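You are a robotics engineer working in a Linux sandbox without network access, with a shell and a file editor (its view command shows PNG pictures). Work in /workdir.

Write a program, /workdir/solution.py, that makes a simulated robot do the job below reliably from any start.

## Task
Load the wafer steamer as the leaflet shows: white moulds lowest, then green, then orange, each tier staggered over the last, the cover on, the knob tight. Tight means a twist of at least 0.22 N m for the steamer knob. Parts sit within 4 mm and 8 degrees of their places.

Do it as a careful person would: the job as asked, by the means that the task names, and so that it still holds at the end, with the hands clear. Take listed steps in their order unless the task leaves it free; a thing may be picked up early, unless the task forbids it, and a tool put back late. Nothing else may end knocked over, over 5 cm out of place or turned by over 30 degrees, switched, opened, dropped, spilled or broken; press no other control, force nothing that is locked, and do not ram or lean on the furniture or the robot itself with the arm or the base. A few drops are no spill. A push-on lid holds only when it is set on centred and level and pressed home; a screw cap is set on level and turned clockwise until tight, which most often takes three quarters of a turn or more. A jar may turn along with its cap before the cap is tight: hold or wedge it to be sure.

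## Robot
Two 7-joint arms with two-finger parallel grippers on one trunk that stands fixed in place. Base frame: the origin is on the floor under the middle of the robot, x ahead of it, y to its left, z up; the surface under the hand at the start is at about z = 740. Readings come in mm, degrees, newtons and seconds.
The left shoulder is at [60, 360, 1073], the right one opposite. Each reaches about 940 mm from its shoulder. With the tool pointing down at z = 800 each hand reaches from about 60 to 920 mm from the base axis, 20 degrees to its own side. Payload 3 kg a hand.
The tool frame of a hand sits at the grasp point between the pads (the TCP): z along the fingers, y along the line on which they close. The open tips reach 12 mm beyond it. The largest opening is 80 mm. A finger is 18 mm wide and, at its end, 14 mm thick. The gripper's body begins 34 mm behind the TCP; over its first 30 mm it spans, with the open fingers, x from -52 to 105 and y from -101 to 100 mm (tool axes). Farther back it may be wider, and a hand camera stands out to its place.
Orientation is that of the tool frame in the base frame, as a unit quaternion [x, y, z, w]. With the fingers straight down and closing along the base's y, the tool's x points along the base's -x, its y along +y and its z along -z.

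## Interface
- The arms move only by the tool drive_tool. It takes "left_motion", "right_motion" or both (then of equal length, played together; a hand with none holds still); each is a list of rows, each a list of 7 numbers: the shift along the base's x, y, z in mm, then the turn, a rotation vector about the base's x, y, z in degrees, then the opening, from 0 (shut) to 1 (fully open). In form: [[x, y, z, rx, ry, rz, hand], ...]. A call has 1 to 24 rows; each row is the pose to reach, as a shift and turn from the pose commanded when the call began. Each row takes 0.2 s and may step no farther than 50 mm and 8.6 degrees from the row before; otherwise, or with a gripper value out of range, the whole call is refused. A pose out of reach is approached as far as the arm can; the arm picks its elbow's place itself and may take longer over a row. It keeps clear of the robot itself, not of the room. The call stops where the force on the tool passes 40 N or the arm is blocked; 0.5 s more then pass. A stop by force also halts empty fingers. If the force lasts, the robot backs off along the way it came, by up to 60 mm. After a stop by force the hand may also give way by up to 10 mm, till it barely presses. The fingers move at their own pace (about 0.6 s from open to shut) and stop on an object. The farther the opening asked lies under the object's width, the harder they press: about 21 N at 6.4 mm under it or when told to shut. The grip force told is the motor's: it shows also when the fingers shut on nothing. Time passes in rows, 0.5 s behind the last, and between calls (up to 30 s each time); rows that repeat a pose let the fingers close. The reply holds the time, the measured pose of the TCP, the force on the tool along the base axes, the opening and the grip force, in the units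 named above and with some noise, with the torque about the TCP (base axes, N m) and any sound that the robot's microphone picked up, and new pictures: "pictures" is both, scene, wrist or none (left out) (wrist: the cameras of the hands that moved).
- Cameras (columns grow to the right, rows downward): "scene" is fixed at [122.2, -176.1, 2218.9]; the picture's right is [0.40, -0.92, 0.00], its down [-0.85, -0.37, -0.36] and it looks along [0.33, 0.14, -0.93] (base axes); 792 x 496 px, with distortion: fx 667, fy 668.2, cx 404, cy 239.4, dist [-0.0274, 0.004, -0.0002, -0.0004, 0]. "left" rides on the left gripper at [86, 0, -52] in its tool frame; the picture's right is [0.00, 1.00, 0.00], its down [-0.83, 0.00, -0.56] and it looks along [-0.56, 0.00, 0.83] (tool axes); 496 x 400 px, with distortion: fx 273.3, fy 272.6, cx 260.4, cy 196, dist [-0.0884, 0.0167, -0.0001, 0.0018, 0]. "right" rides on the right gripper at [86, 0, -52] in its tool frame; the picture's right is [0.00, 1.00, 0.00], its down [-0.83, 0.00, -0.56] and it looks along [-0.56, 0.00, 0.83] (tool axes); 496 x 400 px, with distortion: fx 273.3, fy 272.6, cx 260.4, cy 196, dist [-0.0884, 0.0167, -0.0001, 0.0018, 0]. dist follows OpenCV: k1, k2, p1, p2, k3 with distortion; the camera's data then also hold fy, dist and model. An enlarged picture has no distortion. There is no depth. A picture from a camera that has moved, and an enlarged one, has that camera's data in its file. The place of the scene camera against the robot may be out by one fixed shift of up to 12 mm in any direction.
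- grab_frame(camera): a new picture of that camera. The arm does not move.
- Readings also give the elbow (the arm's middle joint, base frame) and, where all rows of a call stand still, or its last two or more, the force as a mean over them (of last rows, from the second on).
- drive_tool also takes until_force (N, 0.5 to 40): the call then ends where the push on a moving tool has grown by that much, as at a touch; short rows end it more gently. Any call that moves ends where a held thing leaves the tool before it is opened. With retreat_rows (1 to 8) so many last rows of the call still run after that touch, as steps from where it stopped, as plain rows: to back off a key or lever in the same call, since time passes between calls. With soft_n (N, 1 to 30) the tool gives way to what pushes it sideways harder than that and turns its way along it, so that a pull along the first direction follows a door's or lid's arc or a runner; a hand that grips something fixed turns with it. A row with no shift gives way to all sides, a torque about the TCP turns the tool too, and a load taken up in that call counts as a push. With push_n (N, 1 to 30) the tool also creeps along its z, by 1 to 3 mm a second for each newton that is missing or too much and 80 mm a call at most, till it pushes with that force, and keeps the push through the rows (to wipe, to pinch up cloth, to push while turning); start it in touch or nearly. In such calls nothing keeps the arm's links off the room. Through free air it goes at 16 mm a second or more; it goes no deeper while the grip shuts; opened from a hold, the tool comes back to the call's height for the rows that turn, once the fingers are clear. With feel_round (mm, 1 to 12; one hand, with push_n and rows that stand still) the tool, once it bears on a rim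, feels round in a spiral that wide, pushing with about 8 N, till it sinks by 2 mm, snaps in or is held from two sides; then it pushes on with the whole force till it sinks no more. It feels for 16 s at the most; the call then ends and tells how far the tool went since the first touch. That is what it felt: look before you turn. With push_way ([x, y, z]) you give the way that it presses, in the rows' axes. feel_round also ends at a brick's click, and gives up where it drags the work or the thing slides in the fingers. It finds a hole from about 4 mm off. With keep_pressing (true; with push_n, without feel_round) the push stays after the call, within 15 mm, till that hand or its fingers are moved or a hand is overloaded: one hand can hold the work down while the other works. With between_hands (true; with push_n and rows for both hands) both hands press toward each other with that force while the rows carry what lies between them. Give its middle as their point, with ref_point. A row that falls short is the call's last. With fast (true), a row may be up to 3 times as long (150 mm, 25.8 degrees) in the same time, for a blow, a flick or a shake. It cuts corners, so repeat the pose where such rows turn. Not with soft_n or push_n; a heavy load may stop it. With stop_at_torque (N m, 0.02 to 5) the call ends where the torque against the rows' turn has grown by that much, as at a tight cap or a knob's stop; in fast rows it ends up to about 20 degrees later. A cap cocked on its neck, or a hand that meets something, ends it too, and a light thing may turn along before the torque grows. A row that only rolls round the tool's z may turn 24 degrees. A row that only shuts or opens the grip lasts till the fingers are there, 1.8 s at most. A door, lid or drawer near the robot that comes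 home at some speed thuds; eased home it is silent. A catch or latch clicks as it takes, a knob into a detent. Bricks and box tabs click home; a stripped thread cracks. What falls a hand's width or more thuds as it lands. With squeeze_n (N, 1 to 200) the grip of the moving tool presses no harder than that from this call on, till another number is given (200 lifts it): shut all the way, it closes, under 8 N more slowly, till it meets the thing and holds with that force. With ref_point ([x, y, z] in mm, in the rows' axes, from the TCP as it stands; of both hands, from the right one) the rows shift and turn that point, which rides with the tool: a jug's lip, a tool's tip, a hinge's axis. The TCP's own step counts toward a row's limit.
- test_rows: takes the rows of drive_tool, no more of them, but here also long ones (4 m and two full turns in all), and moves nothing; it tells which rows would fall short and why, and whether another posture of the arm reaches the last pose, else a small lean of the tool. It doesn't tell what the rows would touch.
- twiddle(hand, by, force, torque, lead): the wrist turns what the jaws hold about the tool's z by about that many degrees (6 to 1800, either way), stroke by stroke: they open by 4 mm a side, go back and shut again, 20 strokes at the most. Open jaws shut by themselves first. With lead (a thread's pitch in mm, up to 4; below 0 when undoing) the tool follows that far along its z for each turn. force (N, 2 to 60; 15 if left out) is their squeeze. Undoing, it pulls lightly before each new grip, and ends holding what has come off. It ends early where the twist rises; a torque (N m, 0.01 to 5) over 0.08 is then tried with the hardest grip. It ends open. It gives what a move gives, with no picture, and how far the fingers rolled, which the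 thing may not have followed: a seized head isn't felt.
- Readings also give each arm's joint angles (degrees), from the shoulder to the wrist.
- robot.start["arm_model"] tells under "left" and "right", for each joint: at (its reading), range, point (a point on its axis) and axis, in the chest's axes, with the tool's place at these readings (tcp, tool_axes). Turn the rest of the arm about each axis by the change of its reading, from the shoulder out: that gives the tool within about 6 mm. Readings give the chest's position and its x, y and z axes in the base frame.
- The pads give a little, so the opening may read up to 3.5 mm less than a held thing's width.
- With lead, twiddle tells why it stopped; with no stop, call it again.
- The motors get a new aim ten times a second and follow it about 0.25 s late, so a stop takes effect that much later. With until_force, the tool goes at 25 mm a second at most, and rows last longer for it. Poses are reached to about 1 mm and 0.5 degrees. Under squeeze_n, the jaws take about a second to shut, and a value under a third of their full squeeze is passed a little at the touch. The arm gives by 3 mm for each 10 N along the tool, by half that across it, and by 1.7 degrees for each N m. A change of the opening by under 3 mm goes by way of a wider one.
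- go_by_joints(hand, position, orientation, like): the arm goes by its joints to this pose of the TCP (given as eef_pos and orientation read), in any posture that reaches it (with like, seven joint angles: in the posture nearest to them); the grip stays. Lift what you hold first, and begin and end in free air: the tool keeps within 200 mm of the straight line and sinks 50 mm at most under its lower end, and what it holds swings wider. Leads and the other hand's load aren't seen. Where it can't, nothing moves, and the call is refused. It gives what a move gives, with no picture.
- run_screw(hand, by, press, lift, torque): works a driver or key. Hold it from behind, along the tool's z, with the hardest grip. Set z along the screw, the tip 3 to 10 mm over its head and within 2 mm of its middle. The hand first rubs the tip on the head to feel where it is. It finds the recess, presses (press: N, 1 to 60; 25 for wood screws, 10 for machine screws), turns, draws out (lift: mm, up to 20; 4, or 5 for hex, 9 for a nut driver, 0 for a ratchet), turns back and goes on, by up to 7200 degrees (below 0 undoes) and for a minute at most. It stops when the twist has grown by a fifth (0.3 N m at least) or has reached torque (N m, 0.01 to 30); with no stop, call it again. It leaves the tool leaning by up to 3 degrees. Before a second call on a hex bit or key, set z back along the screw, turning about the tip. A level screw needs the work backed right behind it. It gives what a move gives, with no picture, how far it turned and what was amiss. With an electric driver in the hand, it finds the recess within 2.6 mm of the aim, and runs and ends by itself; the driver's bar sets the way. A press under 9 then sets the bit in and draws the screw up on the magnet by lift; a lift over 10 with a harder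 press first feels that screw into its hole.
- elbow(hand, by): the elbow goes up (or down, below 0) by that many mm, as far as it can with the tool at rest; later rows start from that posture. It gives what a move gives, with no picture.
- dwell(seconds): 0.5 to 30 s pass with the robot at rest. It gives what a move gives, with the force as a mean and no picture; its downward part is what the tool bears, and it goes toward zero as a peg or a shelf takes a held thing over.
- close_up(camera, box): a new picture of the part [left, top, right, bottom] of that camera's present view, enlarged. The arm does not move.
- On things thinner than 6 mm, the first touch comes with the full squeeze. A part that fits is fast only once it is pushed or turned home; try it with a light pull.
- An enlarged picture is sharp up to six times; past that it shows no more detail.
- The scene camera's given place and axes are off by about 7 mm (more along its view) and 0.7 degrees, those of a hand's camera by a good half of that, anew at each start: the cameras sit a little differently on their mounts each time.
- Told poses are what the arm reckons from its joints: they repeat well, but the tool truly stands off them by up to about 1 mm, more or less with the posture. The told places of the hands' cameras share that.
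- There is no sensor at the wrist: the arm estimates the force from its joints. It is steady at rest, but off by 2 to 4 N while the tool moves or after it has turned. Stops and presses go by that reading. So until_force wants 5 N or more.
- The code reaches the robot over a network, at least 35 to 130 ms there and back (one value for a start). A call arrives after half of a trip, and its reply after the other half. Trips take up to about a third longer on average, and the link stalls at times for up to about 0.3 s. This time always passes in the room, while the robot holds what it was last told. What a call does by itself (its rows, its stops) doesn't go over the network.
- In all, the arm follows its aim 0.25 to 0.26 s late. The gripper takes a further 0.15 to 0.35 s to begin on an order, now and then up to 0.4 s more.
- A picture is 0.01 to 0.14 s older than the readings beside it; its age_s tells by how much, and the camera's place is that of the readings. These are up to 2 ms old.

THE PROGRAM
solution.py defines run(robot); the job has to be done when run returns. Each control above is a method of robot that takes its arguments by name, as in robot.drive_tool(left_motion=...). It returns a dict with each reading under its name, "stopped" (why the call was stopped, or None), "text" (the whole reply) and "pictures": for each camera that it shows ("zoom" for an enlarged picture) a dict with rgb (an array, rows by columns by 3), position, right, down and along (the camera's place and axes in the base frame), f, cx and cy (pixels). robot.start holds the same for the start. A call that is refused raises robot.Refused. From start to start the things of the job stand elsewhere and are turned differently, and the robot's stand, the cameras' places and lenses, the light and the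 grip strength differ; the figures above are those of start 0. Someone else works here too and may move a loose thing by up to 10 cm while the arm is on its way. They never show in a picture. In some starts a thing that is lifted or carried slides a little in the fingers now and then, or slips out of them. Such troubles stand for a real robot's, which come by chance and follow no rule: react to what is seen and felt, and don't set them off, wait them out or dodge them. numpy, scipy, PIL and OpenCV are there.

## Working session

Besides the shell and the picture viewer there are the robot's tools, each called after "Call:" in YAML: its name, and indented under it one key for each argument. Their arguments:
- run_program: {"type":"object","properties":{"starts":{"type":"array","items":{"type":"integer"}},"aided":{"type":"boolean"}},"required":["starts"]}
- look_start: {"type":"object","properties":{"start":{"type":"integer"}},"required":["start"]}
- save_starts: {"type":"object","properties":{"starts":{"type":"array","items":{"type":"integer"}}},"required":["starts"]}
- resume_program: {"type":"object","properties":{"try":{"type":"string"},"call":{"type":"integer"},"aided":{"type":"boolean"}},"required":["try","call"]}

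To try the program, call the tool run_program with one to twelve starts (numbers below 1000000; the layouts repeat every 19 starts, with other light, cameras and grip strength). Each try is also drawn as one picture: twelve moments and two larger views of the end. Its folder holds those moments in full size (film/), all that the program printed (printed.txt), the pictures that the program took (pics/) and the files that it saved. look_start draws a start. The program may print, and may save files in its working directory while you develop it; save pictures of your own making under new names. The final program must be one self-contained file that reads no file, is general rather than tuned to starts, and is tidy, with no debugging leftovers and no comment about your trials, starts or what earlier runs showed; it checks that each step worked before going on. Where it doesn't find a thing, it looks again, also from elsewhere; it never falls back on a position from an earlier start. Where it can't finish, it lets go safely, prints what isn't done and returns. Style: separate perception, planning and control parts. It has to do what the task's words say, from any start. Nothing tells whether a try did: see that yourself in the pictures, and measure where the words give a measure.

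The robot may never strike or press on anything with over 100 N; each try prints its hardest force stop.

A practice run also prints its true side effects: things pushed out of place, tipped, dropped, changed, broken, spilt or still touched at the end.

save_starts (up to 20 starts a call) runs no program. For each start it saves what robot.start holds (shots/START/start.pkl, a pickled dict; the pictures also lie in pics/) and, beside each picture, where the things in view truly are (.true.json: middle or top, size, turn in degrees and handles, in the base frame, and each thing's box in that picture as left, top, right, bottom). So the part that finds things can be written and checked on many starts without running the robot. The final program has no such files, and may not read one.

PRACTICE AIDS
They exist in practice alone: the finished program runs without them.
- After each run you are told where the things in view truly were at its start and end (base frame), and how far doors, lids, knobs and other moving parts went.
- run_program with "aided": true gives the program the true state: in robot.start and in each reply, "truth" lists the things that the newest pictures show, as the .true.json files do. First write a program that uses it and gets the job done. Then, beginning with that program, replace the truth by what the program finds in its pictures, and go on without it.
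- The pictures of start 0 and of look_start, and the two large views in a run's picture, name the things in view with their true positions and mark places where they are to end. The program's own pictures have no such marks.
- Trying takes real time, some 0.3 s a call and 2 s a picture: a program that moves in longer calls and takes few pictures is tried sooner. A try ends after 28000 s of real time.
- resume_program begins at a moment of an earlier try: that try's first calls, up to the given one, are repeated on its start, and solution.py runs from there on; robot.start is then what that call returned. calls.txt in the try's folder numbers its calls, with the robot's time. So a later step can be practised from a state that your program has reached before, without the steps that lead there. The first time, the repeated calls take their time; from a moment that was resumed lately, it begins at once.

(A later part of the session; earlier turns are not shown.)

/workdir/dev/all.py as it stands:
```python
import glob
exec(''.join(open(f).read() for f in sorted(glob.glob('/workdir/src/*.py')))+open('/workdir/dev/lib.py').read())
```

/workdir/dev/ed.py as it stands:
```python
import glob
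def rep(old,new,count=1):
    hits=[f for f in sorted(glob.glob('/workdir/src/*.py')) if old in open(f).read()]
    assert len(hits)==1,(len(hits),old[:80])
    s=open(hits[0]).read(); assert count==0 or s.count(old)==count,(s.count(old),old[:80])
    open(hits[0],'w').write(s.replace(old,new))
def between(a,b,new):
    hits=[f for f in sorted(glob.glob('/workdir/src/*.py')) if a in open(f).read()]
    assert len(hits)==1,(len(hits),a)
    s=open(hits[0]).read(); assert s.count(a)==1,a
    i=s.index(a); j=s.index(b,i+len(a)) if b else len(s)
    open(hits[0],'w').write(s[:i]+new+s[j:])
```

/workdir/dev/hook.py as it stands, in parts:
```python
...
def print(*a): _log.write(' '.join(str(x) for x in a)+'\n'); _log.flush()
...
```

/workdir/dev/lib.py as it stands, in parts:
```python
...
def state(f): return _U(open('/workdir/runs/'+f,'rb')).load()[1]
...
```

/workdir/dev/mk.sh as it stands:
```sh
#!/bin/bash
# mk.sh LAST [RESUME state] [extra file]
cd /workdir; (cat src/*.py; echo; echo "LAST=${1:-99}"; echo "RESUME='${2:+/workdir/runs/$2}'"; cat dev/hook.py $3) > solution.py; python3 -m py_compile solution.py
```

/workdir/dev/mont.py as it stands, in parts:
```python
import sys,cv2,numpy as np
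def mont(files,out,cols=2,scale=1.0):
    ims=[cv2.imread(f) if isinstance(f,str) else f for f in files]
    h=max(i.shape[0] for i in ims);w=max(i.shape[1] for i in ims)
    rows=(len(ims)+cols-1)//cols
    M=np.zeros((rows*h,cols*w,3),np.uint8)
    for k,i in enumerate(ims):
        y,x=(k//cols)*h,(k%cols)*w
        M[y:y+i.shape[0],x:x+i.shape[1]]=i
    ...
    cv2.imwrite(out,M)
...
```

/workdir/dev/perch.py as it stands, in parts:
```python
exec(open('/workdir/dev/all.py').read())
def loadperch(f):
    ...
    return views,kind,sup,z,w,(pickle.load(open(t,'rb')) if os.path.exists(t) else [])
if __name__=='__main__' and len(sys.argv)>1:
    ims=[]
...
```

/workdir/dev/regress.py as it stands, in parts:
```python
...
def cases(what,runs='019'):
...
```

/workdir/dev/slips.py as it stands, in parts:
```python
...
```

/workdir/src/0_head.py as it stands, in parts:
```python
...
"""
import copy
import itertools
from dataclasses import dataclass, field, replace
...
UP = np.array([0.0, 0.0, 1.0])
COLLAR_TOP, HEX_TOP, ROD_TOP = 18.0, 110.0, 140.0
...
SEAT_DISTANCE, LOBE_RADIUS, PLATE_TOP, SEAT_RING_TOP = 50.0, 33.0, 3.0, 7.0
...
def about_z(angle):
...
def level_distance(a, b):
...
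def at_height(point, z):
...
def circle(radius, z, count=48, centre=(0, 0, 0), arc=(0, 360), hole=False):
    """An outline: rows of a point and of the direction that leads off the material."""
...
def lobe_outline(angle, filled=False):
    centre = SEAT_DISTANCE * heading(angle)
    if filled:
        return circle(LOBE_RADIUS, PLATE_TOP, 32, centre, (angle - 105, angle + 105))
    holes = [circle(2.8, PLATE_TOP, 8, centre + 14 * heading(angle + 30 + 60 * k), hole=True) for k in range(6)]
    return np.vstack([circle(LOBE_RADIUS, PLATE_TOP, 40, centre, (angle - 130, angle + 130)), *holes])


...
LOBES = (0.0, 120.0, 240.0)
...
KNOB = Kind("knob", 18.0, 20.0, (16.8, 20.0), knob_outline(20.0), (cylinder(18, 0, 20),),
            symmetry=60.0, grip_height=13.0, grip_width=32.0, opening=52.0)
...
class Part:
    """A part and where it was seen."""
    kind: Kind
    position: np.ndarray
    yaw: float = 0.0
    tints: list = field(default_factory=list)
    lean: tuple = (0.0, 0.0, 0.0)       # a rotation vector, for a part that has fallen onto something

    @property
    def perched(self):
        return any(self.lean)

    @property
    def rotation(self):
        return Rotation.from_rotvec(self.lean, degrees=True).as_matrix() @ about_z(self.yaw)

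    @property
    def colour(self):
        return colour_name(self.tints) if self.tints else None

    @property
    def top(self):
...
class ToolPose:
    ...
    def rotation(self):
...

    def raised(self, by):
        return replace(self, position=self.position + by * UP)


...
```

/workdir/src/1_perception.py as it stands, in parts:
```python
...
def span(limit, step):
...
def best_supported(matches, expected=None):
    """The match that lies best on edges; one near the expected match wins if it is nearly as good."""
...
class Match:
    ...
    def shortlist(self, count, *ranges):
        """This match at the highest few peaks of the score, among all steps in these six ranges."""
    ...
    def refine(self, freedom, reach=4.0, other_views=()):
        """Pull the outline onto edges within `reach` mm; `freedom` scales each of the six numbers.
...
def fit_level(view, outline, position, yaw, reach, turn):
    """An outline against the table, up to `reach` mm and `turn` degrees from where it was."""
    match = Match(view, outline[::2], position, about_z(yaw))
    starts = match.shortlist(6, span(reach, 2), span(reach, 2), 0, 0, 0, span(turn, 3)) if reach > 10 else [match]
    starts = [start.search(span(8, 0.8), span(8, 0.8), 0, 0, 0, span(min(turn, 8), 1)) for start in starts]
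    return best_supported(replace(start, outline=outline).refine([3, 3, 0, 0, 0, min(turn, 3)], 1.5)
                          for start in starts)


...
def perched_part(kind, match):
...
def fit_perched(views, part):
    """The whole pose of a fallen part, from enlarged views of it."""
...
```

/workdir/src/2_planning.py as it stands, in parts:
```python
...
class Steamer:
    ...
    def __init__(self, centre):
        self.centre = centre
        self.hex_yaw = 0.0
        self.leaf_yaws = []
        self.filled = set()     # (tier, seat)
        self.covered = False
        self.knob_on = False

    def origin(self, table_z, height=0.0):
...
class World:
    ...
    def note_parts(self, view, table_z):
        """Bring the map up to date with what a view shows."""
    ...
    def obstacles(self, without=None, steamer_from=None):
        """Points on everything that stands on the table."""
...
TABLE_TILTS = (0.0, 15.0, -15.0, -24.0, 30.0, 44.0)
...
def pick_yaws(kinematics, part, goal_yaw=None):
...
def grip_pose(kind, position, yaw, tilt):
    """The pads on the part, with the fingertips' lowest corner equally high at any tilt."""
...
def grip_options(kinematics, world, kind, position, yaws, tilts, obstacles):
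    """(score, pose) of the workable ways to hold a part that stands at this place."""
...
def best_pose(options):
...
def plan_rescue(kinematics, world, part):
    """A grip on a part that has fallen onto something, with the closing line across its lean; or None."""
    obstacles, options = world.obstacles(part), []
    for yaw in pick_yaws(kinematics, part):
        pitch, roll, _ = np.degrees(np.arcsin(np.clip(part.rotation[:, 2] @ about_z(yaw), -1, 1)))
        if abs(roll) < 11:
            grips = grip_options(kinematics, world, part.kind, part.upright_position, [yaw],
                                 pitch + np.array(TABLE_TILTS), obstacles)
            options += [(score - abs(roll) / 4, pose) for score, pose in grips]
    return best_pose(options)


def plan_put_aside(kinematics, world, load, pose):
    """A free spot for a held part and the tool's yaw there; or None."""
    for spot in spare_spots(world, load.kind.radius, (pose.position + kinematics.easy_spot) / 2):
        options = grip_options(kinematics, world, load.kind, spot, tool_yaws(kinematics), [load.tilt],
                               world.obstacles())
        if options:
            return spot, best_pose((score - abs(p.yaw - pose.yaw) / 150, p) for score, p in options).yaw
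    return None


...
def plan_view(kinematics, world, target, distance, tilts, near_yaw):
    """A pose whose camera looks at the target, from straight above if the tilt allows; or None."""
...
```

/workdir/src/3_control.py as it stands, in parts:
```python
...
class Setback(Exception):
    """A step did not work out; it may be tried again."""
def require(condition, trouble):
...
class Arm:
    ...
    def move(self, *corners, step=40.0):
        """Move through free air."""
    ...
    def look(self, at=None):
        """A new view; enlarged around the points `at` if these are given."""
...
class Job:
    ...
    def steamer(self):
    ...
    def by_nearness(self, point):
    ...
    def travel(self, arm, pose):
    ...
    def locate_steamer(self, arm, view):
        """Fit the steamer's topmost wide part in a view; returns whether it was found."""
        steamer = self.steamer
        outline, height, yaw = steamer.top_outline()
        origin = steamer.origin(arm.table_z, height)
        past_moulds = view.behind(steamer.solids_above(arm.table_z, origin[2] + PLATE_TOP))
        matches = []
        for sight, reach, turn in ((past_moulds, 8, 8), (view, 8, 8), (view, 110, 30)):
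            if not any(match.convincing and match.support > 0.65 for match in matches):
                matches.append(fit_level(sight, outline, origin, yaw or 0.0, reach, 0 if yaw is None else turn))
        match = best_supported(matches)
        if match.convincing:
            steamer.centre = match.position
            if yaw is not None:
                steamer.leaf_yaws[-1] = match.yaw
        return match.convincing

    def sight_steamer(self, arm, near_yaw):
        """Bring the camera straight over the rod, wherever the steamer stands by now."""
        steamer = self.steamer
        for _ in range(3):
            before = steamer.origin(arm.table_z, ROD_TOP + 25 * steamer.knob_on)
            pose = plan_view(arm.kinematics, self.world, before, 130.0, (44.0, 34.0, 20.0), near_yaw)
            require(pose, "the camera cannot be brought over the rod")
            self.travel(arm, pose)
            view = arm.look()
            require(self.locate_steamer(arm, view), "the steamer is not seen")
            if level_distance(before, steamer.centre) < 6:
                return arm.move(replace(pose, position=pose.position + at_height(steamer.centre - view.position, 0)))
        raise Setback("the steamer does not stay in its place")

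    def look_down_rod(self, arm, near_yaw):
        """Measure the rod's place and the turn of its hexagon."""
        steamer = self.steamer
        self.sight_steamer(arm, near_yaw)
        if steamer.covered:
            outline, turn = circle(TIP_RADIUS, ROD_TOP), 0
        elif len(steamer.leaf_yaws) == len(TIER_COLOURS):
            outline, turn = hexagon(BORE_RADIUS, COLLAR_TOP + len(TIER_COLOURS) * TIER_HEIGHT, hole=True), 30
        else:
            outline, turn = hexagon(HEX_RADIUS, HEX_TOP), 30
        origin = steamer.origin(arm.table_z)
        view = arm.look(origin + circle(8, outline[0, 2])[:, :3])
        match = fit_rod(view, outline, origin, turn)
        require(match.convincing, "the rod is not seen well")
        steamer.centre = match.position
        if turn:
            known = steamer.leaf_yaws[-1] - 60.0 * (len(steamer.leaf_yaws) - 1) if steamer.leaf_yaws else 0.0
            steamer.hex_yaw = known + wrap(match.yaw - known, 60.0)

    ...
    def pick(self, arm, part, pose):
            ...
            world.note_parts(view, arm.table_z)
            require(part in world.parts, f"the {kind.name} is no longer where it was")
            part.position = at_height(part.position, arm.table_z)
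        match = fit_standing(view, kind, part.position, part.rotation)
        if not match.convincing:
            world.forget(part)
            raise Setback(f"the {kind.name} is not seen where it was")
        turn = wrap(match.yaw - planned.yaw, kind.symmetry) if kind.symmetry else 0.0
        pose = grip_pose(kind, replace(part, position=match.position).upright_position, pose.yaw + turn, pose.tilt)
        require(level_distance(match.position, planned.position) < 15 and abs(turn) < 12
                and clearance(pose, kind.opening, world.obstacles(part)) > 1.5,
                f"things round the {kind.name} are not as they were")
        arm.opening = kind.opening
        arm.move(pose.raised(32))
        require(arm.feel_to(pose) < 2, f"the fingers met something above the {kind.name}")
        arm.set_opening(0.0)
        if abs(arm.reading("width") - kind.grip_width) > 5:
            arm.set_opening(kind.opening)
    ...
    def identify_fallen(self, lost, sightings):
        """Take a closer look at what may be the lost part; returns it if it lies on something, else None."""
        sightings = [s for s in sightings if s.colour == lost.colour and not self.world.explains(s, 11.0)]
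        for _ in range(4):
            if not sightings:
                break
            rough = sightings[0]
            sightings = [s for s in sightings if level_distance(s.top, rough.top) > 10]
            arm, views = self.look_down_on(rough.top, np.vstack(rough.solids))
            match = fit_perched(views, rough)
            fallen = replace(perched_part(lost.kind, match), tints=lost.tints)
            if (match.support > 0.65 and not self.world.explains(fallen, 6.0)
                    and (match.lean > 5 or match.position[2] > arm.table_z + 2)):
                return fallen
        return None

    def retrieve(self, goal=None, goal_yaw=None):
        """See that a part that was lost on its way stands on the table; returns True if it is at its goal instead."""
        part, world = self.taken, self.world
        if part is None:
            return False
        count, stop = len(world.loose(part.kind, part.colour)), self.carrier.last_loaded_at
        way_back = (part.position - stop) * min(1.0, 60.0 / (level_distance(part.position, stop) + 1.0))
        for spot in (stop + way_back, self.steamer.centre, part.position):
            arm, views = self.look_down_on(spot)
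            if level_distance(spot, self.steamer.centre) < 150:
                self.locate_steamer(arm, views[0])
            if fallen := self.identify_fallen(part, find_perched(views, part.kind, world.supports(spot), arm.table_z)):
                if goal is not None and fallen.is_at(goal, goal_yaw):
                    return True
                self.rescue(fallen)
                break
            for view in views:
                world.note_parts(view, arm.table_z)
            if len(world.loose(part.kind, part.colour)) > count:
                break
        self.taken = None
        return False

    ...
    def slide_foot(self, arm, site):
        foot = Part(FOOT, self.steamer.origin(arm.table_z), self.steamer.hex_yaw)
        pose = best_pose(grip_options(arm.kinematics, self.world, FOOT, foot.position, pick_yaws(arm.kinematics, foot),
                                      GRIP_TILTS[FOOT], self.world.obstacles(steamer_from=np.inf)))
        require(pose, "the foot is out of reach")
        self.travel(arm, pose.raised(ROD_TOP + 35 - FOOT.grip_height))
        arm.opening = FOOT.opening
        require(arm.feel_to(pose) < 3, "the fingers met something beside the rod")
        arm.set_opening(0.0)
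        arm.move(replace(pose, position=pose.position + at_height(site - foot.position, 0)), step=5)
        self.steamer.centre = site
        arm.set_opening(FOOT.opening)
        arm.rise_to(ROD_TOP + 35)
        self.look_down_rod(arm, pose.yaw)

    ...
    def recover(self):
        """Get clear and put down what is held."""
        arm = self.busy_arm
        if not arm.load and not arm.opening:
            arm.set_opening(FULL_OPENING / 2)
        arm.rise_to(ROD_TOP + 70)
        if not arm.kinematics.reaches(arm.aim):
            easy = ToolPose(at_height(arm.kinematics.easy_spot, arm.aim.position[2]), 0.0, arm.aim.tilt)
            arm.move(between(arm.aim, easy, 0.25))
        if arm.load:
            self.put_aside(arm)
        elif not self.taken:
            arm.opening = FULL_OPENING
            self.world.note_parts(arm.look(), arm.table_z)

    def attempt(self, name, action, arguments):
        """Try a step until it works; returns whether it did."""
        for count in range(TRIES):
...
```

View /tmp/m.png

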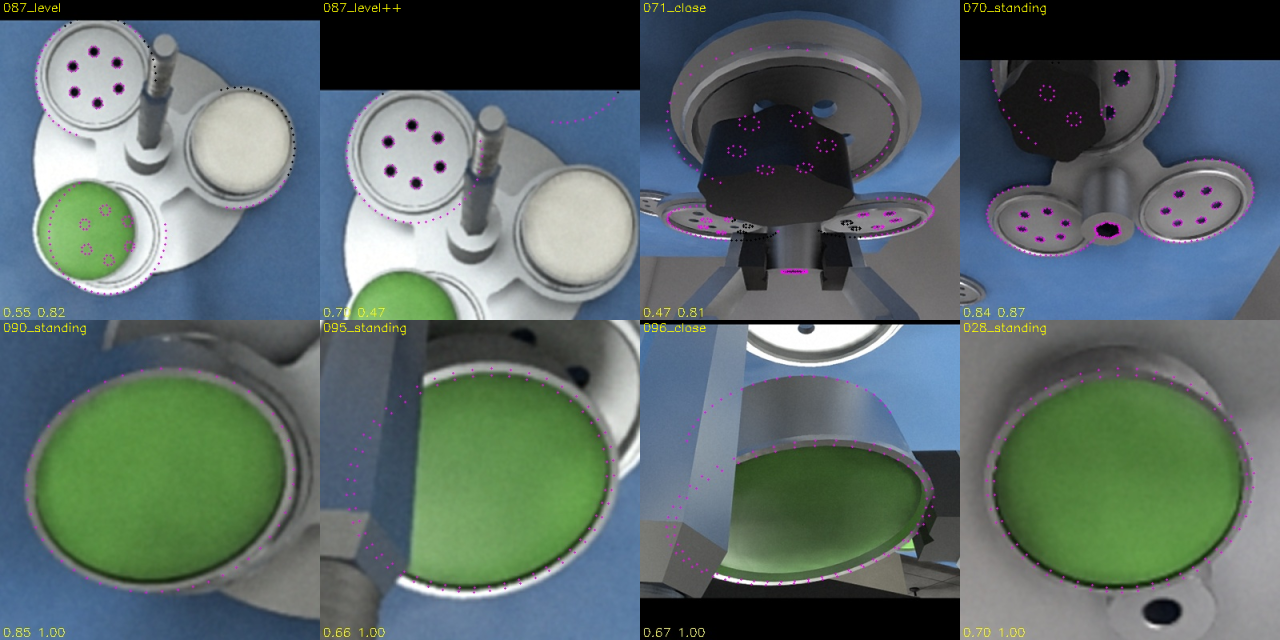

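```bash
cd /workdir && cat > /tmp/ed2.py <<'EOF'
import sys; sys.path.insert(0,'/workdir/dev')
from ed import *
rep('''    @property
    def convincing(self):''','''    @property
    def coverage(self):
        return self.support * self.visible

    @property
    def convincing(self):''')
rep('''    return best_supported(replace(start, outline=outline).refine([3, 3, 0, 0, 0, min(turn, 3)], 1.5)
                          for start in starts)''','''    return max((replace(start, outline=outline).refine([3, 3, 0, 0, 0, min(turn, 3)], 1.5) for start in starts),
               key=lambda fit: fit.coverage)''')
rep("starts = match.shortlist(6, span(reach, 2)","starts = match.shortlist(10, span(reach, 2)")
rep('''        match = best_supported(matches)
        if match.convincing:
            steamer.centre = match.position
''','''        match = max(matches, key=lambda fit: fit.coverage)
        steamer.in_doubt = not match.convincing or level_distance(match.position, origin) > 8
        if match.convincing:
            steamer.centre = match.position
''')
rep('''        self.centre = centre
        self.hex_yaw = 0.0
''','''        self.centre = centre
        self.in_doubt = False   # it was last seen away from its known place, or not at all
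        self.hex_yaw = 0.0
''')
between("        for _ in range(3):\n            before = steamer.origin","        raise Setback(\"the steamer does not stay",'''        for _ in range(4):
            top = steamer.origin(arm.table_z, ROD_TOP + 25 * steamer.knob_on)
            pose = plan_view(arm.kinematics, self.world, top, 130.0, (44.0, 34.0, 20.0), near_yaw)
            require(pose, "the camera cannot be brought over the rod")
            self.travel(arm, pose)
            view = arm.look()
            require(self.locate_steamer(arm, view), "the steamer is not seen")
            if not steamer.in_doubt:
                return arm.move(pose.shifted(at_height(steamer.centre - view.position, 0)))
''')
rep('''    def raised(self, by):
        return replace(self, position=self.position + by * UP)''','''    def shifted(self, by):
        return replace(self, position=self.position + by)

    def raised(self, by):
        return self.shifted(by * UP)''')
rep("arm.move(replace(pose, position=pose.position + at_height(site - foot.position, 0)), step=5)","arm.move(pose.shifted(at_height(site - foot.position, 0)), step=5)")
rep('''            if level_distance(spot, self.steamer.centre) < 150:
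                self.locate_steamer(arm, views[0])
''','''            if level_distance(spot, self.steamer.centre) < 150:
                self.locate_steamer(arm, views[0])
                self.settle_doubt()
''')
rep('''    def look_down_rod(self, arm, near_yaw):''','''    def settle_doubt(self):
        if self.steamer and self.steamer.in_doubt:
            arm = self.by_nearness(self.steamer.centre)[0]
            with contextlib.suppress(Setback):      # a fallen part may hide it
                self.sight_steamer(arm, arm.aim.yaw)

    def look_down_rod(self, arm, near_yaw):''')
rep("import copy\n","import contextlib\nimport copy\n")
rep('''            self.world.note_parts(arm.look(), arm.table_z)

    def attempt''','''            self.world.note_parts(arm.look(), arm.table_z)
        self.settle_doubt()

    def attempt''')
rep('''        pose = grip_pose(kind, replace(part, position=match.position).upright_position, pose.yaw + turn, pose.tilt)
''','''        pose = replace(pose.shifted(match.position - planned.position), yaw=pose.yaw + turn)
''')
between("    obstacles, options = world.obstacles(part), []","def plan_put_aside",'''    obstacles, options = world.obstacles(part), []
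    for yaw, rise in itertools.product(pick_yaws(kinematics, part), (0.0, 6.0)):
        pitch, roll, _ = np.degrees(np.arcsin(np.clip(part.rotation[:, 2] @ about_z(yaw), -1, 1)))
        if abs(roll) < 11:
            grips = grip_options(kinematics, world, part.kind, part.upright_position + rise * UP, [yaw],
                                 pitch + np.array(TABLE_TILTS), obstacles)
            options += [(score - abs(roll) / 4 - rise / 3, pose) for score, pose in grips]
    return best_pose(options)


''')
EOF
python3 /tmp/ed2.py && cat > /tmp/p2.py <<'EOF'
exec(open('/workdir/dev/perch.py').read().replace("__main__","x"))
job=state('022_start4/state_end.pkl')
views,kind,sup,z,w,t=loadperch('/workdir/runs/022_start4/fits/039_perched.pk')
views,part,_,_,_,t=loadperch('/workdir/runs/022_start4/fits/041_fallen.pk')
p=perched_part(KNOB,fit_perched(views,part)); print(p.position,[x for x in t if 'knob' in x['name']])
for a in job.arms: t0=time.time(); print(plan_rescue(a.kinematics,w,p),time.time()-t0)
EOF
python3 /tmp/p2.py; python3 dev/regress.py level 019 | cut -c1-150
```

```text
[548.64 280.04 741.3 ] [{'name': 'steamer knob', 'centre': [548.0, 280.0, 753.0], 'size': [35.0, 35.0, 20.0], 'yaw': 90.0, 'tilt': 0, 'foot_top_z': [743.0, 763.0]}]
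ToolPose(position=array([549.11, 279.67, 765.15]), yaw=np.float64(-29.95916215298058), tilt=np.float64(14.31590987515257)) 0.15523290634155273
ToolPose(position=array([548.47, 279.26, 765.22]), yaw=np.float64(90.04083784701942), tilt=np.float64(-14.996150372794325)) 0.11388945579528809
start1 046_level knob sup 0.36->0.36 moved [-0.02  0.01  0.  ] lean 0.0 err None
start1 046_level+ knob sup 0.71->0.71 moved [0. 0. 0.] lean 0.0 err None
start1 070_level knob sup 0.51->0.48 moved [ 0.04 -0.04  0.  ] lean 0.0 err None
start2 036_level knob sup 0.70->0.70 moved [-0. -0. -0.] lean 0.0 err None
start2 044_level knob sup 0.26->0.26 moved [ 0.  0. -0.] lean 0.0 err None
start2 044_level+ knob sup 0.59->0.59 moved [ 0.  0. -0.] lean 0.0 err None
start3 048_level knob sup 0.21->0.21 moved [-0. -0.  0.] lean 0.0 err None
start3 048_level+ knob sup 0.65->0.65 moved [-0.  0.  0.] lean 0.0 err None
start3 069_level knob sup 0.59->0.59 moved [0. 0. 0.] lean 0.0 err None
start4 042_level knob sup 0.33->0.33 moved [-0.  0. -0.] lean 0.0 err None
start4 042_level+ knob sup 0.62->0.62 moved [ 0.  0. -0.] lean 0.0 err None
start4 063_level knob sup 0.51->0.51 moved [ 0.04  0.03 -0.  ] lean 0.0 err None
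start5 044_level knob sup 0.39->0.37 moved [-0.08 -0.03  0.  ] lean 0.0 err None
start5 044_level+ knob sup 0.72->0.72 moved [0. 0. 0.] lean 0.0 err None
start5 065_level knob sup 0.50->0.50 moved [-0.01 -0.01  0.  ] lean 0.0 err None
start5 065_level+ knob sup 0.71->0.71 moved [-0.    0.01  0.  ] lean 0.0 err None
start6 019_level knob sup 0.04->0.04 moved [-0. -0. -0.] lean 0.0 err None
start6 045_level knob sup 0.33->0.33 moved [-0. -0. -0.] lean 0.0 err None
start6 045_level+ knob sup 0.69->0.69 moved [-0.  0. -0.] lean 0.0 err None
start6 066_level knob sup 0.59->0.59 moved [ 0.  0. -0.] lean 0.0 err None
start6 087_level knob sup 0.68->0.68 moved [-0.  0. -0.] lean 0.0 err None
114 [0.83 0.83] 0.44 s each
```

```bash
cd /tmp && python3 /workdir/dev/mont.py /tmp/m.png 3 1 r_2_044_level.jpg r_2_044_level+.jpg r_4_042_level+.jpg r_1_070_level.jpg r_2_036_level.jpg r_6_087_level.jpg
```

```text
(no output)
```

View /tmp/m.png

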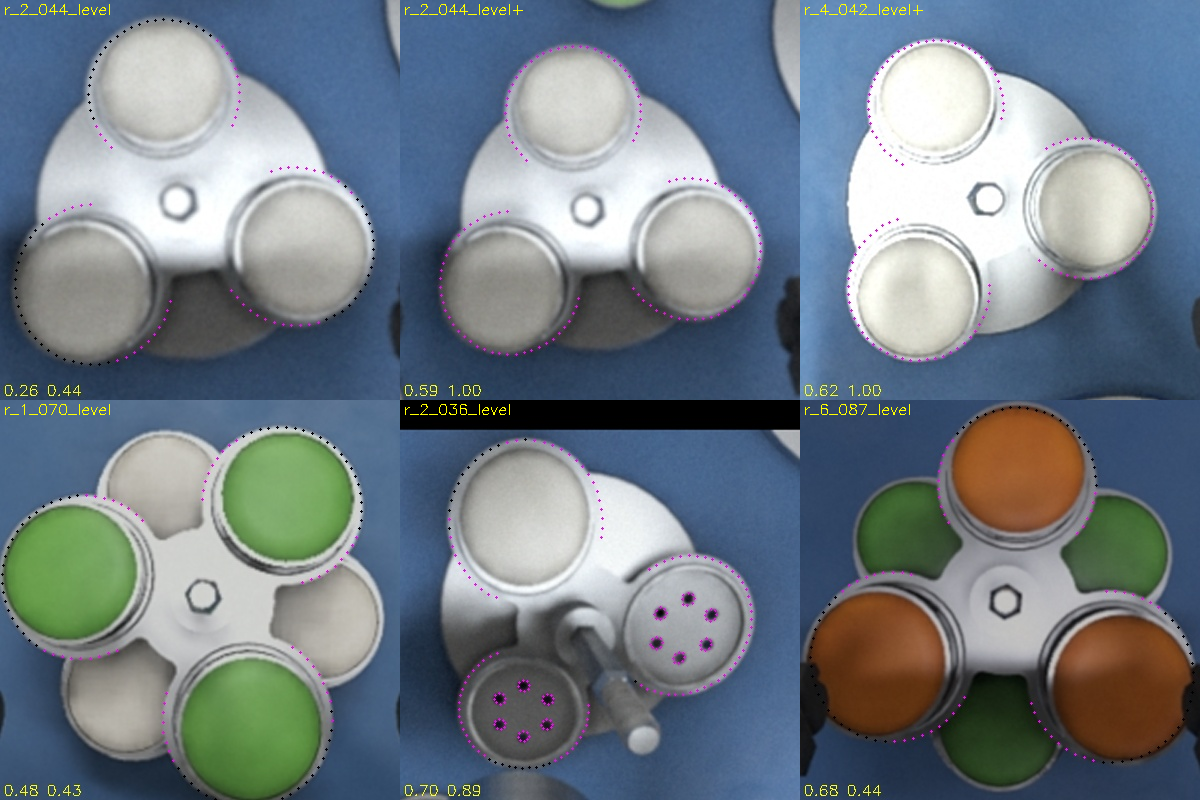

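```bash
cd /workdir && python3 - <<'EOF'
import sys; sys.path.insert(0,'/workdir/dev')
from ed import *
rep("circle(LOBE_RADIUS, PLATE_TOP, 32, centre, (angle - 105, angle + 105))","circle(LOBE_RADIUS, PLATE_TOP, 28, centre, (angle - 82, angle + 82))")
EOF
cat > /tmp/p3.py <<'EOF'
exec(open('/workdir/dev/regress.py').read().replace("__main__","x"))
for r,k,old,v,a in cases('level','019'):
    o=a[0]; n=len(o)
    if n==72: continue
    nf=(264-n)//56
    if nf==0: continue
    a[0]=np.vstack([lobe_outline(x,i<nf) for i,x in enumerate(LOBES)])
    m=fit_level(v,*a)
    if nf==3 or m.support<.75 or np.linalg.norm(m.position-old[0])>.3: print(r[4:],k,nf,f'{old[3]:.2f}->{m.support:.2f} vis {m.visible:.2f}',m.position-old[0],round(m.yaw-old[1],1))
EOF
python3 /tmp/p3.py
```

```text
start1 046_level 2 0.36->0.65 vis 0.18 [-0.04 -0.11  0.  ] 0.1
start1 046_level+ 2 0.71->0.60 vis 1.00 [0.01 0.02 0.  ] 0.0
start1 070_level 2 0.51->0.67 vis 0.17 [-0.02 -0.06  0.  ] 0.0
start2 044_level 2 0.26->0.46 vis 0.19 [ 0.03  0.1  -0.  ] -0.1
start2 044_level+ 2 0.59->0.52 vis 1.00 [ 0.01  0.01 -0.  ] -0.1
start3 048_level 2 0.21->0.42 vis 0.17 [0.23 0.32 0.  ] 0.1
start3 048_level+ 2 0.65->0.57 vis 1.00 [ 0.01 -0.01  0.  ] 0.0
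start3 069_level 2 0.59->0.67 vis 0.19 [ 0.06 -0.15  0.  ] -0.1
start4 042_level 2 0.33->0.50 vis 0.19 [-0.18 -0.07 -0.  ] 0.1
start4 042_level+ 2 0.62->0.51 vis 1.00 [-0.01  0.01 -0.  ] 0.0
start4 063_level 2 0.51->0.68 vis 0.17 [ 0.02  0.12 -0.  ] 0.0
start5 044_level 2 0.39->0.63 vis 0.19 [-0.17 -0.25  0.  ] 0.1
start5 044_level+ 2 0.72->0.60 vis 1.00 [-0.02 -0.03  0.  ] -0.1
start5 065_level 2 0.50->0.56 vis 0.19 [0.01 0.08 0.  ] -0.1
start5 065_level+ 2 0.71->0.53 vis 1.00 [ 0.02 -0.02  0.  ] 0.0
start6 045_level 2 0.33->0.57 vis 0.19 [ 0.09 -0.02 -0.  ] -0.0
start6 045_level+ 2 0.69->0.58 vis 1.00 [ 0.    0.02 -0.  ] -0.0
start6 066_level 2 0.59->0.57 vis 0.19 [ 0.09 -0.3  -0.  ] 0.0
```

```bash
cd /workdir && sed -i 's|nf=(264-n)//56|nf=3-int((np.min(np.linalg.norm(o[:,None,:2]-(50*heading(np.array(LOBES)))[None,:,:2],axis=2),1)<20).sum()//48); holes=[(np.linalg.norm(o[:,:2]-(50*heading(x))[:2],axis=1)<20).any() for x in LOBES]|; s|lobe_outline(x,i<nf)|lobe_outline(x,not holes[i])|' /tmp/p3.py && python3 /tmp/p3.py
```

```text
start1 046_level 3 0.36->1.00 vis 0.14 [ 0.07 -0.01  0.  ] 0.1
start1 046_level+ 3 0.71->1.00 vis 1.00 [0.02 0.   0.  ] 0.1
start1 070_level 3 0.51->1.00 vis 0.13 [0.01 0.02 0.  ] 0.0
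start1 091_level 3 0.81->1.00 vis 0.12 [-0.19 -0.22  0.  ] -0.0
start2 044_level 3 0.26->1.00 vis 0.17 [ 0.05  0.17 -0.  ] -0.1
start2 044_level+ 3 0.59->0.90 vis 1.00 [ 0.01  0.01 -0.  ] -0.1
start3 048_level 3 0.21->1.00 vis 0.11 [0.09 0.25 0.  ] 0.1
start3 048_level+ 3 0.65->1.00 vis 1.00 [ 0.01 -0.01  0.  ] 0.0
start3 069_level 3 0.59->1.00 vis 0.14 [ 0.08 -0.18  0.  ] -0.1
start3 087_level 2 0.95->0.98 vis 0.61 [0.13 0.5  0.  ] -0.6
start3 090_level 3 0.92->1.00 vis 0.08 [0.04 0.08 0.  ] -0.1
start4 042_level 3 0.33->1.00 vis 0.18 [-0.36  0.1  -0.  ] 0.0
start4 042_level+ 3 0.62->0.90 vis 1.00 [ 0.    0.02 -0.  ] 0.0
start4 063_level 3 0.51->1.00 vis 0.13 [ 0.33  0.5  -0.  ] 0.0
start4 084_level 3 0.90->1.00 vis 0.10 [ 0.04 -0.08 -0.  ] 0.1
start5 044_level 3 0.39->1.00 vis 0.18 [-0.28 -0.61  0.  ] 0.1
start5 044_level+ 3 0.72->1.00 vis 1.00 [-0.06  0.01  0.  ] -0.1
start5 065_level 3 0.50->1.00 vis 0.17 [0.01 0.14 0.  ] -0.1
start5 065_level+ 3 0.71->0.90 vis 1.00 [0.04 0.   0.  ] 0.1
start5 086_level 3 0.93->1.00 vis 0.11 [-0.03 -0.05  0.  ] -0.0
start6 045_level 3 0.33->1.00 vis 0.18 [-0.05 -0.01 -0.  ] -0.1
start6 045_level+ 3 0.69->1.00 vis 1.00 [ 0.01  0.02 -0.  ] -0.0
start6 066_level 3 0.59->1.00 vis 0.19 [ 0.11 -0.29 -0.  ] 0.0
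start6 087_level 3 0.68->1.00 vis 0.14 [-0.08  0.18 -0.  ] 0.0
```

```bash
cd /workdir && dev/mk.sh 99 && cat dev/brief.sh
```

```text
#!/bin/bash
grep -v -E '^  #' /workdir/runs/$1*/log.txt | cut -c1-${2:-130}
```

Call:
run_program:
  starts: [2,6,7,8]
  aided: true

```text
start 2: the program ran to its end; ended at 1160 s after 499 calls; force stops 0; side effects: none; picture: runs/023_start2/film.png
truly, at the start (base frame, mm): steamer foot middle [605.0, 150.0, 810.0], turned -90.0 degrees; steamer leaf middle [484.0, 329.0, 756.0], turned -82.0 degrees; white sago mould middle [448.0, 106.0, 749.0], turned -115.0 degrees; white sago mould middle [679.0, -192.0, 749.0], turned 78.0 degrees; white sago mould middle [474.0, -148.0, 749.0], turned -93.0 degrees; steamer leaf middle [671.0, 346.0, 756.0], turned -45.0 degrees; green sago mould middle [499.0, -245.0, 749.0], turned 98.0 degrees; green sago mould middle [731.0, 114.0, 749.0], turned 57.0 degrees; green sago mould middle [396.0, -249.0, 749.0], turned -134.0 degrees; steamer leaf middle [606.0, 611.0, 756.0], turned -28.0 degrees; orange sago mould middle [493.0, 6.0, 749.0], turned 16.0 degrees; orange sago mould middle [746.0, -277.0, 749.0], turned -63.0 degrees; orange sago mould middle [529.0, -330.0, 749.0], turned 90.0 degrees; drip cover middle [666.0, -45.0, 751.0], turned -87.0 degrees; steamer knob middle [461.0, 200.0, 750.0], turned -129.0 degrees; leaflet middle [914.0, 147.0, 873.0], turned -98.0 degrees
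truly, at the end (base frame, mm): steamer foot middle [607.0, 150.0, 810.0], turned -95.0 degrees; steamer leaf middle [594.0, 151.0, 806.0], turned -93.0 degrees; white sago mould middle [586.0, 194.0, 770.0], turned -91.0 degrees; steamer leaf middle [600.0, 139.0, 774.0], turned -35.0 degrees; green sago mould middle [556.0, 152.0, 802.0], turned -138.0 degrees; steamer leaf middle [599.0, 139.0, 838.0], turned -35.0 degrees; drip cover middle [606.0, 150.0, 859.0], turned -92.0 degrees; steamer knob middle [607.0, 150.0, 880.0], turned -150.0 degrees

start 6: the program ran to its end; ended at 364 s after 156 calls; force stops 0; side effects: none; picture: runs/023_start6/film.png
truly, at the start (base frame, mm): steamer foot middle [601.0, 40.0, 810.0], turned -109.0 degrees; steamer leaf middle [453.0, 256.0, 756.0], turned -136.0 degrees; white sago mould middle [446.0, -127.0, 749.0], turned 106.0 degrees; white sago mould middle [630.0, -303.0, 749.0], turned 30.0 degrees; white sago mould middle [532.0, -104.0, 749.0], turned 169.0 degrees; steamer leaf middle [677.0, 257.0, 756.0], turned -57.0 degrees; green sago mould middle [458.0, -2.0, 749.0], turned -16.0 degrees; green sago mould middle [472.0, -241.0, 749.0], turned 117.0 degrees; green sago mould middle [454.0, -440.0, 749.0], turned -110.0 degrees; steamer leaf middle [549.0, 473.0, 756.0], turned 178.0 degrees; orange sago mould middle [768.0, 28.0, 749.0], turned 91.0 degrees; orange sago mould middle [476.0, -354.0, 749.0], turned 115.0 degrees; orange sago mould middle [671.0, -433.0, 749.0], turned -3.0 degrees; drip cover middle [686.0, -162.0, 751.0], turned -93.0 degrees; steamer knob middle [435.0, 72.0, 750.0], turned -141.0 degrees
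truly, at the end (base frame, mm): steamer foot middle [601.0, 40.0, 810.0], turned -109.0 degrees; steamer leaf middle [453.0, 256.0, 756.0], turned -136.0 degrees; white sago mould middle [446.0, -127.0, 749.0], turned 106.0 degrees; white sago mould middle [592.0, 90.0, 770.0], turned 70.0 degrees; white sago mould middle [648.0, 24.0, 770.0], turned 169.0 degrees; steamer leaf middle [592.0, 32.0, 774.0], turned -49.0 degrees; green sago mould middle [458.0, -2.0, 749.0], turned -16.0 degrees; green sago mould middle [472.0, -241.0, 749.0], turned 117.0 degrees; green sago mould middle [454.0, -440.0, 749.0], turned -110.0 degrees; steamer leaf middle [549.0, 473.0, 756.0], turned 178.0 degrees; orange sago mould middle [768.0, 28.0, 749.0], turned 91.0 degrees; orange sago mould middle [476.0, -354.0, 749.0], turned 115.0 degrees; orange sago mould middle [671.0, -433.0, 749.0], turned -3.0 degrees; drip cover middle [686.0, -162.0, 751.0], turned -93.0 degrees; steamer knob middle [435.0, 72.0, 750.0], turned -141.0 degrees
GAVE UP white mould 2

start 7: the program ran to its end; ended at 578 s after 294 calls; force stops 0; side effects: none; picture: runs/023_start7/film.png
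truly, at the start (base frame, mm): steamer foot middle [658.0, 108.0, 810.0], turned 1.0 degrees; steamer leaf middle [458.0, 314.0, 756.0], turned -90.0 degrees; white sago mould middle [449.0, 167.0, 749.0], turned -63.0 degrees; white sago mould middle [522.0, -407.0, 749.0], turned 54.0 degrees; white sago mould middle [464.0, -252.0, 749.0], turned -96.0 degrees; steamer leaf middle [671.0, 296.0, 756.0], turned -45.0 degrees; green sago mould middle [800.0, -312.0, 749.0], turned -6.0 degrees; green sago mould middle [517.0, 44.0, 749.0], turned 32.0 degrees; green sago mould middle [545.0, -113.0, 749.0], turned 81.0 degrees; steamer leaf middle [576.0, 549.0, 756.0], turned -68.0 degrees; orange sago mould middle [449.0, -51.0, 749.0], turned -174.0 degrees; orange sago mould middle [437.0, -389.0, 749.0], turned -9.0 degrees; orange sago mould middle [579.0, -306.0, 749.0], turned -106.0 degrees; drip cover middle [717.0, -73.0, 751.0], turned -92.0 degrees; steamer knob middle [445.0, 71.0, 750.0], turned 99.0 degrees; leaflet middle [944.0, -5.0, 873.0], turned -89.0 degrees
truly, at the end (base frame, mm): steamer foot middle [658.0, 108.0, 810.0], turned 1.0 degrees; steamer leaf middle [647.0, 114.0, 806.0], turned -120.0 degrees; white sago mould middle [658.0, 158.0, 770.0], turned -3.0 degrees; white sago mould middle [701.0, 84.0, 770.0], turned -97.0 degrees; steamer leaf middle [647.0, 102.0, 774.0], turned -59.0 degrees; green sago mould middle [614.0, 133.0, 802.0], turned -6.0 degrees; green sago mould middle [658.0, 57.0, 802.0], turned -8.0 degrees; green sago mould middle [701.0, 132.0, 802.0], turned 81.0 degrees; steamer leaf middle [647.0, 101.0, 838.0], turned -59.0 degrees; orange sago mould middle [657.0, 157.0, 834.0], turned -124.0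 degrees; orange sago mould middle [437.0, -389.0, 749.0], turned -9.0 degrees; orange sago mould middle [558.0, -120.0, 749.0], turned -106.0 degrees; drip cover middle [717.0, -73.0, 751.0], turned -92.0 degrees; steamer knob middle [445.0, 71.0, 750.0], turned 99.0 degrees
GAVE UP orange mould 2

start 8: the program ran to its end; ended at 789 s after 335 calls; force stops 0; side effects: none; picture: runs/023_start8/film.png
truly, at the start (base frame, mm): steamer foot middle [651.0, -52.0, 810.0], turned -103.0 degrees; steamer leaf middle [549.0, 168.0, 756.0], turned -86.0 degrees; white sago mould middle [796.0, -55.0, 749.0], turned 97.0 degrees; white sago mould middle [482.0, -233.0, 749.0], turned -171.0 degrees; white sago mould middle [487.0, -432.0, 749.0], turned 41.0 degrees; steamer leaf middle [766.0, 160.0, 756.0], turned 15.0 degrees; green sago mould middle [773.0, -535.0, 749.0], turned 26.0 degrees; green sago mould middle [595.0, -210.0, 749.0], turned -91.0 degrees; green sago mould middle [856.0, -413.0, 749.0], turned 170.0 degrees; steamer leaf middle [747.0, 415.0, 756.0], turned 50.0 degrees; orange sago mould middle [524.0, -133.0, 749.0], turned 3.0 degrees; orange sago mould middle [537.0, -325.0, 749.0], turned 74.0 degrees; orange sago mould middle [596.0, -586.0, 749.0], turned 137.0 degrees; drip cover middle [746.0, -269.0, 751.0], turned -86.0 degrees; steamer knob middle [490.0, 0.0, 750.0], turned -100.0 degrees; leaflet middle [987.0, 59.0, 873.0], turned -95.0 degrees
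truly, at the end (base frame, mm): steamer foot middle [651.0, -51.0, 810.0], turned -104.0 degrees; steamer leaf middle [647.0, -39.0, 774.0], turned -164.0 degrees; white sago mould middle [700.0, -64.0, 770.0], turned -55.0 degrees; white sago mould middle [638.0, -3.0, 770.0], turned -143.0 degrees; white sago mould middle [616.0, -88.0, 770.0], turned -31.0 degrees; steamer leaf middle [654.0, -64.0, 806.0], turned 16.0 degrees; green sago mould middle [686.0, -16.0, 802.0], turned 25.0 degrees; green sago mould middle [603.0, -39.0, 802.0], turned 19.0 degrees; green sago mould middle [666.0, -99.0, 802.0], turned -41.0 degrees; steamer leaf middle [642.0, -60.0, 838.0], turned -45.0 degrees; orange sago mould middle [638.0, -3.0, 834.0], turned -98.0 degrees; orange sago mould middle [616.0, -87.0, 834.0], turned -164.0 degrees; drip cover middle [650.0, -51.0, 859.0], turned -91.0 degrees; steamer knob middle [651.0, -51.0, 880.0], turned -133.0 degrees
```

```bash
cd /workdir; for s in 2 6 7 8; do echo "== $s"; grep -vE "^  (#|HOLD|FIT|MAP|CAL)|^STEP" runs/023_start$s/log.txt | cut -c1-170; done; python3 dev/slips.py 023
```

```text
== 2
white mould 2: the mould is not seen in its place
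  PERCHED 41 mould 9s [('white', [663.0, 151.0, 739.0], [4.0, -8.0]), ('white', [663.0, 152.0, 738.0], [4.0, -6.0]), ('white', [580.0, 101.0, 738.0], [-17.0, -2.0])] expl
  FALLEN 43 1s [663.5 151.3 739.1] -> [655.87 151.46 759.41] lean 6.0 sup 0.82 vis 1.00
  FALLEN 45 1s [579.92 100.85 737.58] -> [579.5  106.8  744.72] lean 0.3 sup 0.89 vis 1.00
white mould 2: the fallen mould cannot be gripped
  PERCHED 47 mould 8s [('white', [579.0, 192.0, 756.0], [-5.0, 5.0]), ('white', [585.0, 195.0, 752.0], [7.0, -25.0]), ('white', [579.0, 105.0, 755.0], [-11.0, -13.0])] ex
  FALLEN 49 1s [579.26 192.19 755.75] -> [579.45 193.73 760.95] lean 0.3 sup 0.93 vis 1.00
leaf 2: the leaf left the fingers
  PERCHED 61 leaf 31s [(None, [530.0, 266.0, 757.0], [-14.0, -12.0])] explained 0
  FALLEN 63 1s [530.31 266.42 756.71] -> [530.59 266.13 756.94] lean 17.9 sup 0.99 vis 1.00
orange mould 3: the mould left the fingers
  PERCHED 106 mould 7s [('orange', [610.0, -7.0, 748.0], [7.0, -9.0]), ('orange', [610.0, -7.0, 748.0], [8.0, -10.0]), ('orange', [612.0, -10.0, 742.0], [-1.0, -15.0])] e
  FALLEN 108 1s [609.89  -6.96 748.2 ] -> [608.76  -9.9  747.84] lean 2.3 sup 0.93 vis 1.00
cover: the steamer is not seen
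cover: the steamer is not seen
cover: the steamer is not seen
knob: the knob left the fingers
  PERCHED 134 knob 0s [] explained 0
  TWIST 0.42
  TWIST 0.52
END after call 484 real 1726
finish: the left arm was held up: out of reach
finish: the left arm was held up: out of reach
finish: the left arm was held up: out of reach
finish: the left arm was held up: out of reach
finish: the left arm was held up: out of reach
finish: the left arm was held up: out of reach
== 6
white mould 2: the mould is not seen in its place
  PERCHED 38 mould 9s [('white', [560.0, 7.0, 742.0], [-8.0, 13.0]), ('white', [562.0, 11.0, 748.0], [4.0, 10.0]), ('white', [560.0, 8.0, 744.0], [4.0, 11.0])] explained 
  FALLEN 40 1s [560.12   6.65 741.54] -> [563.14   9.52 745.37] lean 3.2 sup 0.77 vis 1.00
white mould 2: the fallen mould cannot be gripped
  PERCHED 42 mould 8s [('white', [560.0, 6.0, 741.0], [-9.0, 14.0]), ('green', [464.0, 2.0, 749.0], [7.0, -1.0]), ('white', [564.0, 7.0, 742.0], [-6.0, -4.0])] explained 
  FALLEN 44 1s [559.58   6.03 740.91] -> [562.78   8.71 745.4 ] lean 1.1 sup 0.78 vis 1.00
white mould 2: the fallen mould cannot be gripped
  PERCHED 46 mould 8s [('white', [560.0, 7.0, 742.0], [-7.0, 12.0]), ('white', [561.0, 7.0, 742.0], [-6.0, 11.0]), ('white', [565.0, 6.0, 747.0], [-11.0, -2.0])] explaine
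  FALLEN 48 1s [560.41   6.97 741.7 ] -> [562.39   8.72 745.62] lean 2.3 sup 0.71 vis 1.00
white mould 2: the fallen mould cannot be gripped
  PERCHED 50 mould 7s [('white', [563.0, 9.0, 745.0], [3.0, -1.0]), ('white', [560.0, 6.0, 741.0], [-10.0, 14.0]), ('green', [464.0, 1.0, 749.0], [6.0, -2.0])] explained 
  FALLEN 52 1s [563.31   9.17 744.66] -> [561.94   9.26 745.48] lean 4.3 sup 0.75 vis 1.00
white mould 2: the fallen mould cannot be gripped
  PERCHED 54 mould 9s [('white', [563.0, 5.0, 746.0], [-13.0, 6.0]), ('white', [560.0, 7.0, 742.0], [-7.0, 12.0]), ('white', [560.0, 7.0, 742.0], [-5.0, 12.0])] explained
  FALLEN 56 1s [563.12   5.43 746.48] -> [562.02   8.59 745.32] lean 3.2 sup 0.76 vis 1.00
white mould 2: the fallen mould cannot be gripped
GAVE UP
END after call 154 real 617
== 7
leaf 2: the leaf is no longer where it was
orange mould 2: the right arm was held up: out of reach
orange mould 2: the right arm was held up: out of reach
orange mould 2: the right arm was held up: out of reach
orange mould 2: the right arm was held up: out of reach
orange mould 2: the right arm was held up: out of reach
orange mould 2: the right arm was held up: out of reach
GAVE UP
END after call 285 real 851
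finish: the right arm was held up: out of reach
== 8
  TWIST 0.41
  TWIST 0.29
END after call 334 real 1277
023_start2 #177 w 25.3 after 1.8-5.9s 241mm height 164 ['row 11']
023_start2 #342 w 51.2 after 2.6-8.0s 476mm height 144 ['row 22']
023_start2 #433 w 33.6 after 2.6-4.9s 172mm height 45 []
220 grips
```

```bash
cd /workdir && grep -B12 -A4 -m1 "right arm was held up" runs/023_start7/log.txt | cut -c1-420; echo; grep -B9 -A3 -m1 "left arm was held up" runs/023_start2/log.txt | cut -c1-420
```

```text
  #247 picture 78 drive_tool
  FIT 78 fit_standing [ 579.98 -305.71  739.75] yaw 0.0 lean [0. 0.] sup 1.00 vis 1.00
  #248 492.2 r [580.1,-305.2,792.4] F[-7.1,3.4,-0.8] Tz-0.17 w68.0/0.0 q[129,-50,-122,120,-55,56,-148]  
  #249 494.4 r [580.4,-305.7,760.2] F[-0.5,-2.7,1.4] Tz-0.14 w68.0/0.0 q[131,-54,-126,119,-58,54,-147] {'until_force': 8.0} 
  #250 496.1 r [580.5,-305.9,760.2] F[0.9,-1.5,-0.4] Tz-0.14 w50.9/39.3 q[131,-54,-126,119,-59,54,-147]  
  HOLD mould [  0.48  -0.3  -20.45] tilt -9.9 (tool -9.9, yaw 190) roll 0.1
  #251 497.9 r [580.4,-305.9,805.8] F[1.3,-1.7,-1.4] Tz-0.23 w50.9/38.8 q[127,-49,-120,121,-54,57,-149]  
  #252 498.7 r [580.3,-305.6,805.6] F[1.4,-2.1,-1.2] Tz-0.23 w50.9/38.9 q[127,-49,-120,121,-54,57,-149]  
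  #253 picture 79 close_up
  FIT 79 fit_close [ 580.5 -305.9  786. ] yaw -0.0 lean [0.27 0.13] sup 0.95 vis 1.00
  HOLD mould [ -0.14   0.31 -19.6 ] tilt -9.6 (tool -9.9, yaw 190) roll -0.0
  #254 502.8 r [610.2,27.7,883.6] F[1.7,-3.2,1.6] Tz-0.05 w50.9/39.3 q[164,-88,-89,83,-80,96,-122]  ['right hand out of reach, approached as far as the arm can: row 15 (row 15: joint 1 at its end (1 is at the shoulder); short by 25.0 mm and 0.0 degrees)']
orange mould 2: the right arm was held up: out of reach
  #255 504.2 r [611.0,25.7,924.7] F[-0.1,-3.2,-0.2] Tz-0.2 w50.9/38.9 q[164,-79,-93,83,-71,94,-123]  ['right hand out of reach, approached as far as the arm can: row 4 (row 4: joint 1 at its end (1 is at the shoulder); short by 8.0 mm and 0.0 degrees)']
orange mould 2: the right arm was held up: out of reach
  #256 505.8 r [611.8,24.5,949.9] F[0.4,-1.0,-0.1] Tz-0.15 w50.9/38.9 q[164,-76,-92,82,-68,95,-124]  
  #257 508.5 r [559.6,-119.6,805.3] F[3.3,-0.7,0.2] Tz-0.18 w50.9/38.9 q[138,-82,-101,112,-78,82,-123]  

  #481 1131.5 l [606.0,149.3,884.9] F[-0.7,-0.4,7.6] Tz0.61 w33.6/37.8 q[-9,24,30,119,-19,40,-116]  
  #482 1133.1 l [605.9,149.3,884.8] F[-0.5,-1.5,-1.2] Tz0.09 w51.5/0.2 q[-9,24,30,119,-19,40,-116]  
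  #483 1134.1 l [605.8,150.1,885.5] F[0.4,-1.4,-1.7] Tz0.15 w51.5/0.0 q[-9,24,31,119,-19,41,-118]  
  TWIST 0.52
  #484 1135.9 l [604.9,149.7,948.9] F[0.9,-0.1,-2.1] Tz0.16 w51.5/0.0 q[-12,18,34,118,-13,48,-121]  
END after call 484 real 1726
  #485 1136.7 l [604.9,149.7,948.9] F[0.5,-0.7,-2.8] Tz0.04 w51.5/0.0 q[-12,18,34,118,-13,48,-121]  
  #486 1142.2 l [536.8,256.3,949.1] F[-2.3,-1.1,0.9] Tz0.4 w51.5/0.0 q[-6,0,18,138,0,42,32]  
  #487 1147.4 l [476.1,352.7,948.7] F[-3.7,0.8,0.5] Tz0.57 w51.5/0.0 q[-88,-98,76,144,84,105,119]  ['left hand out of reach, approached as far as the arm can: row 21 (row 21: joint 2, 7 at its end (1 is at the shoulder); short by 2.0 mm and 4.0 degrees)']
finish: the left arm was held up: out of reach
  #488 1148.2 l [476.0,352.4,949.1] F[-2.7,-0.1,0.9] Tz0.59 w51.5/0.1 q[-88,-98,76,144,84,105,119]  
  #489 picture 145 drive_tool
  #490 1150.5 l [475.9,352.4,949.1] F[-2.5,1.0,0.7] Tz0.35 w79.5/0.1 q[-88,-98,76,144,83,105,119]  
```

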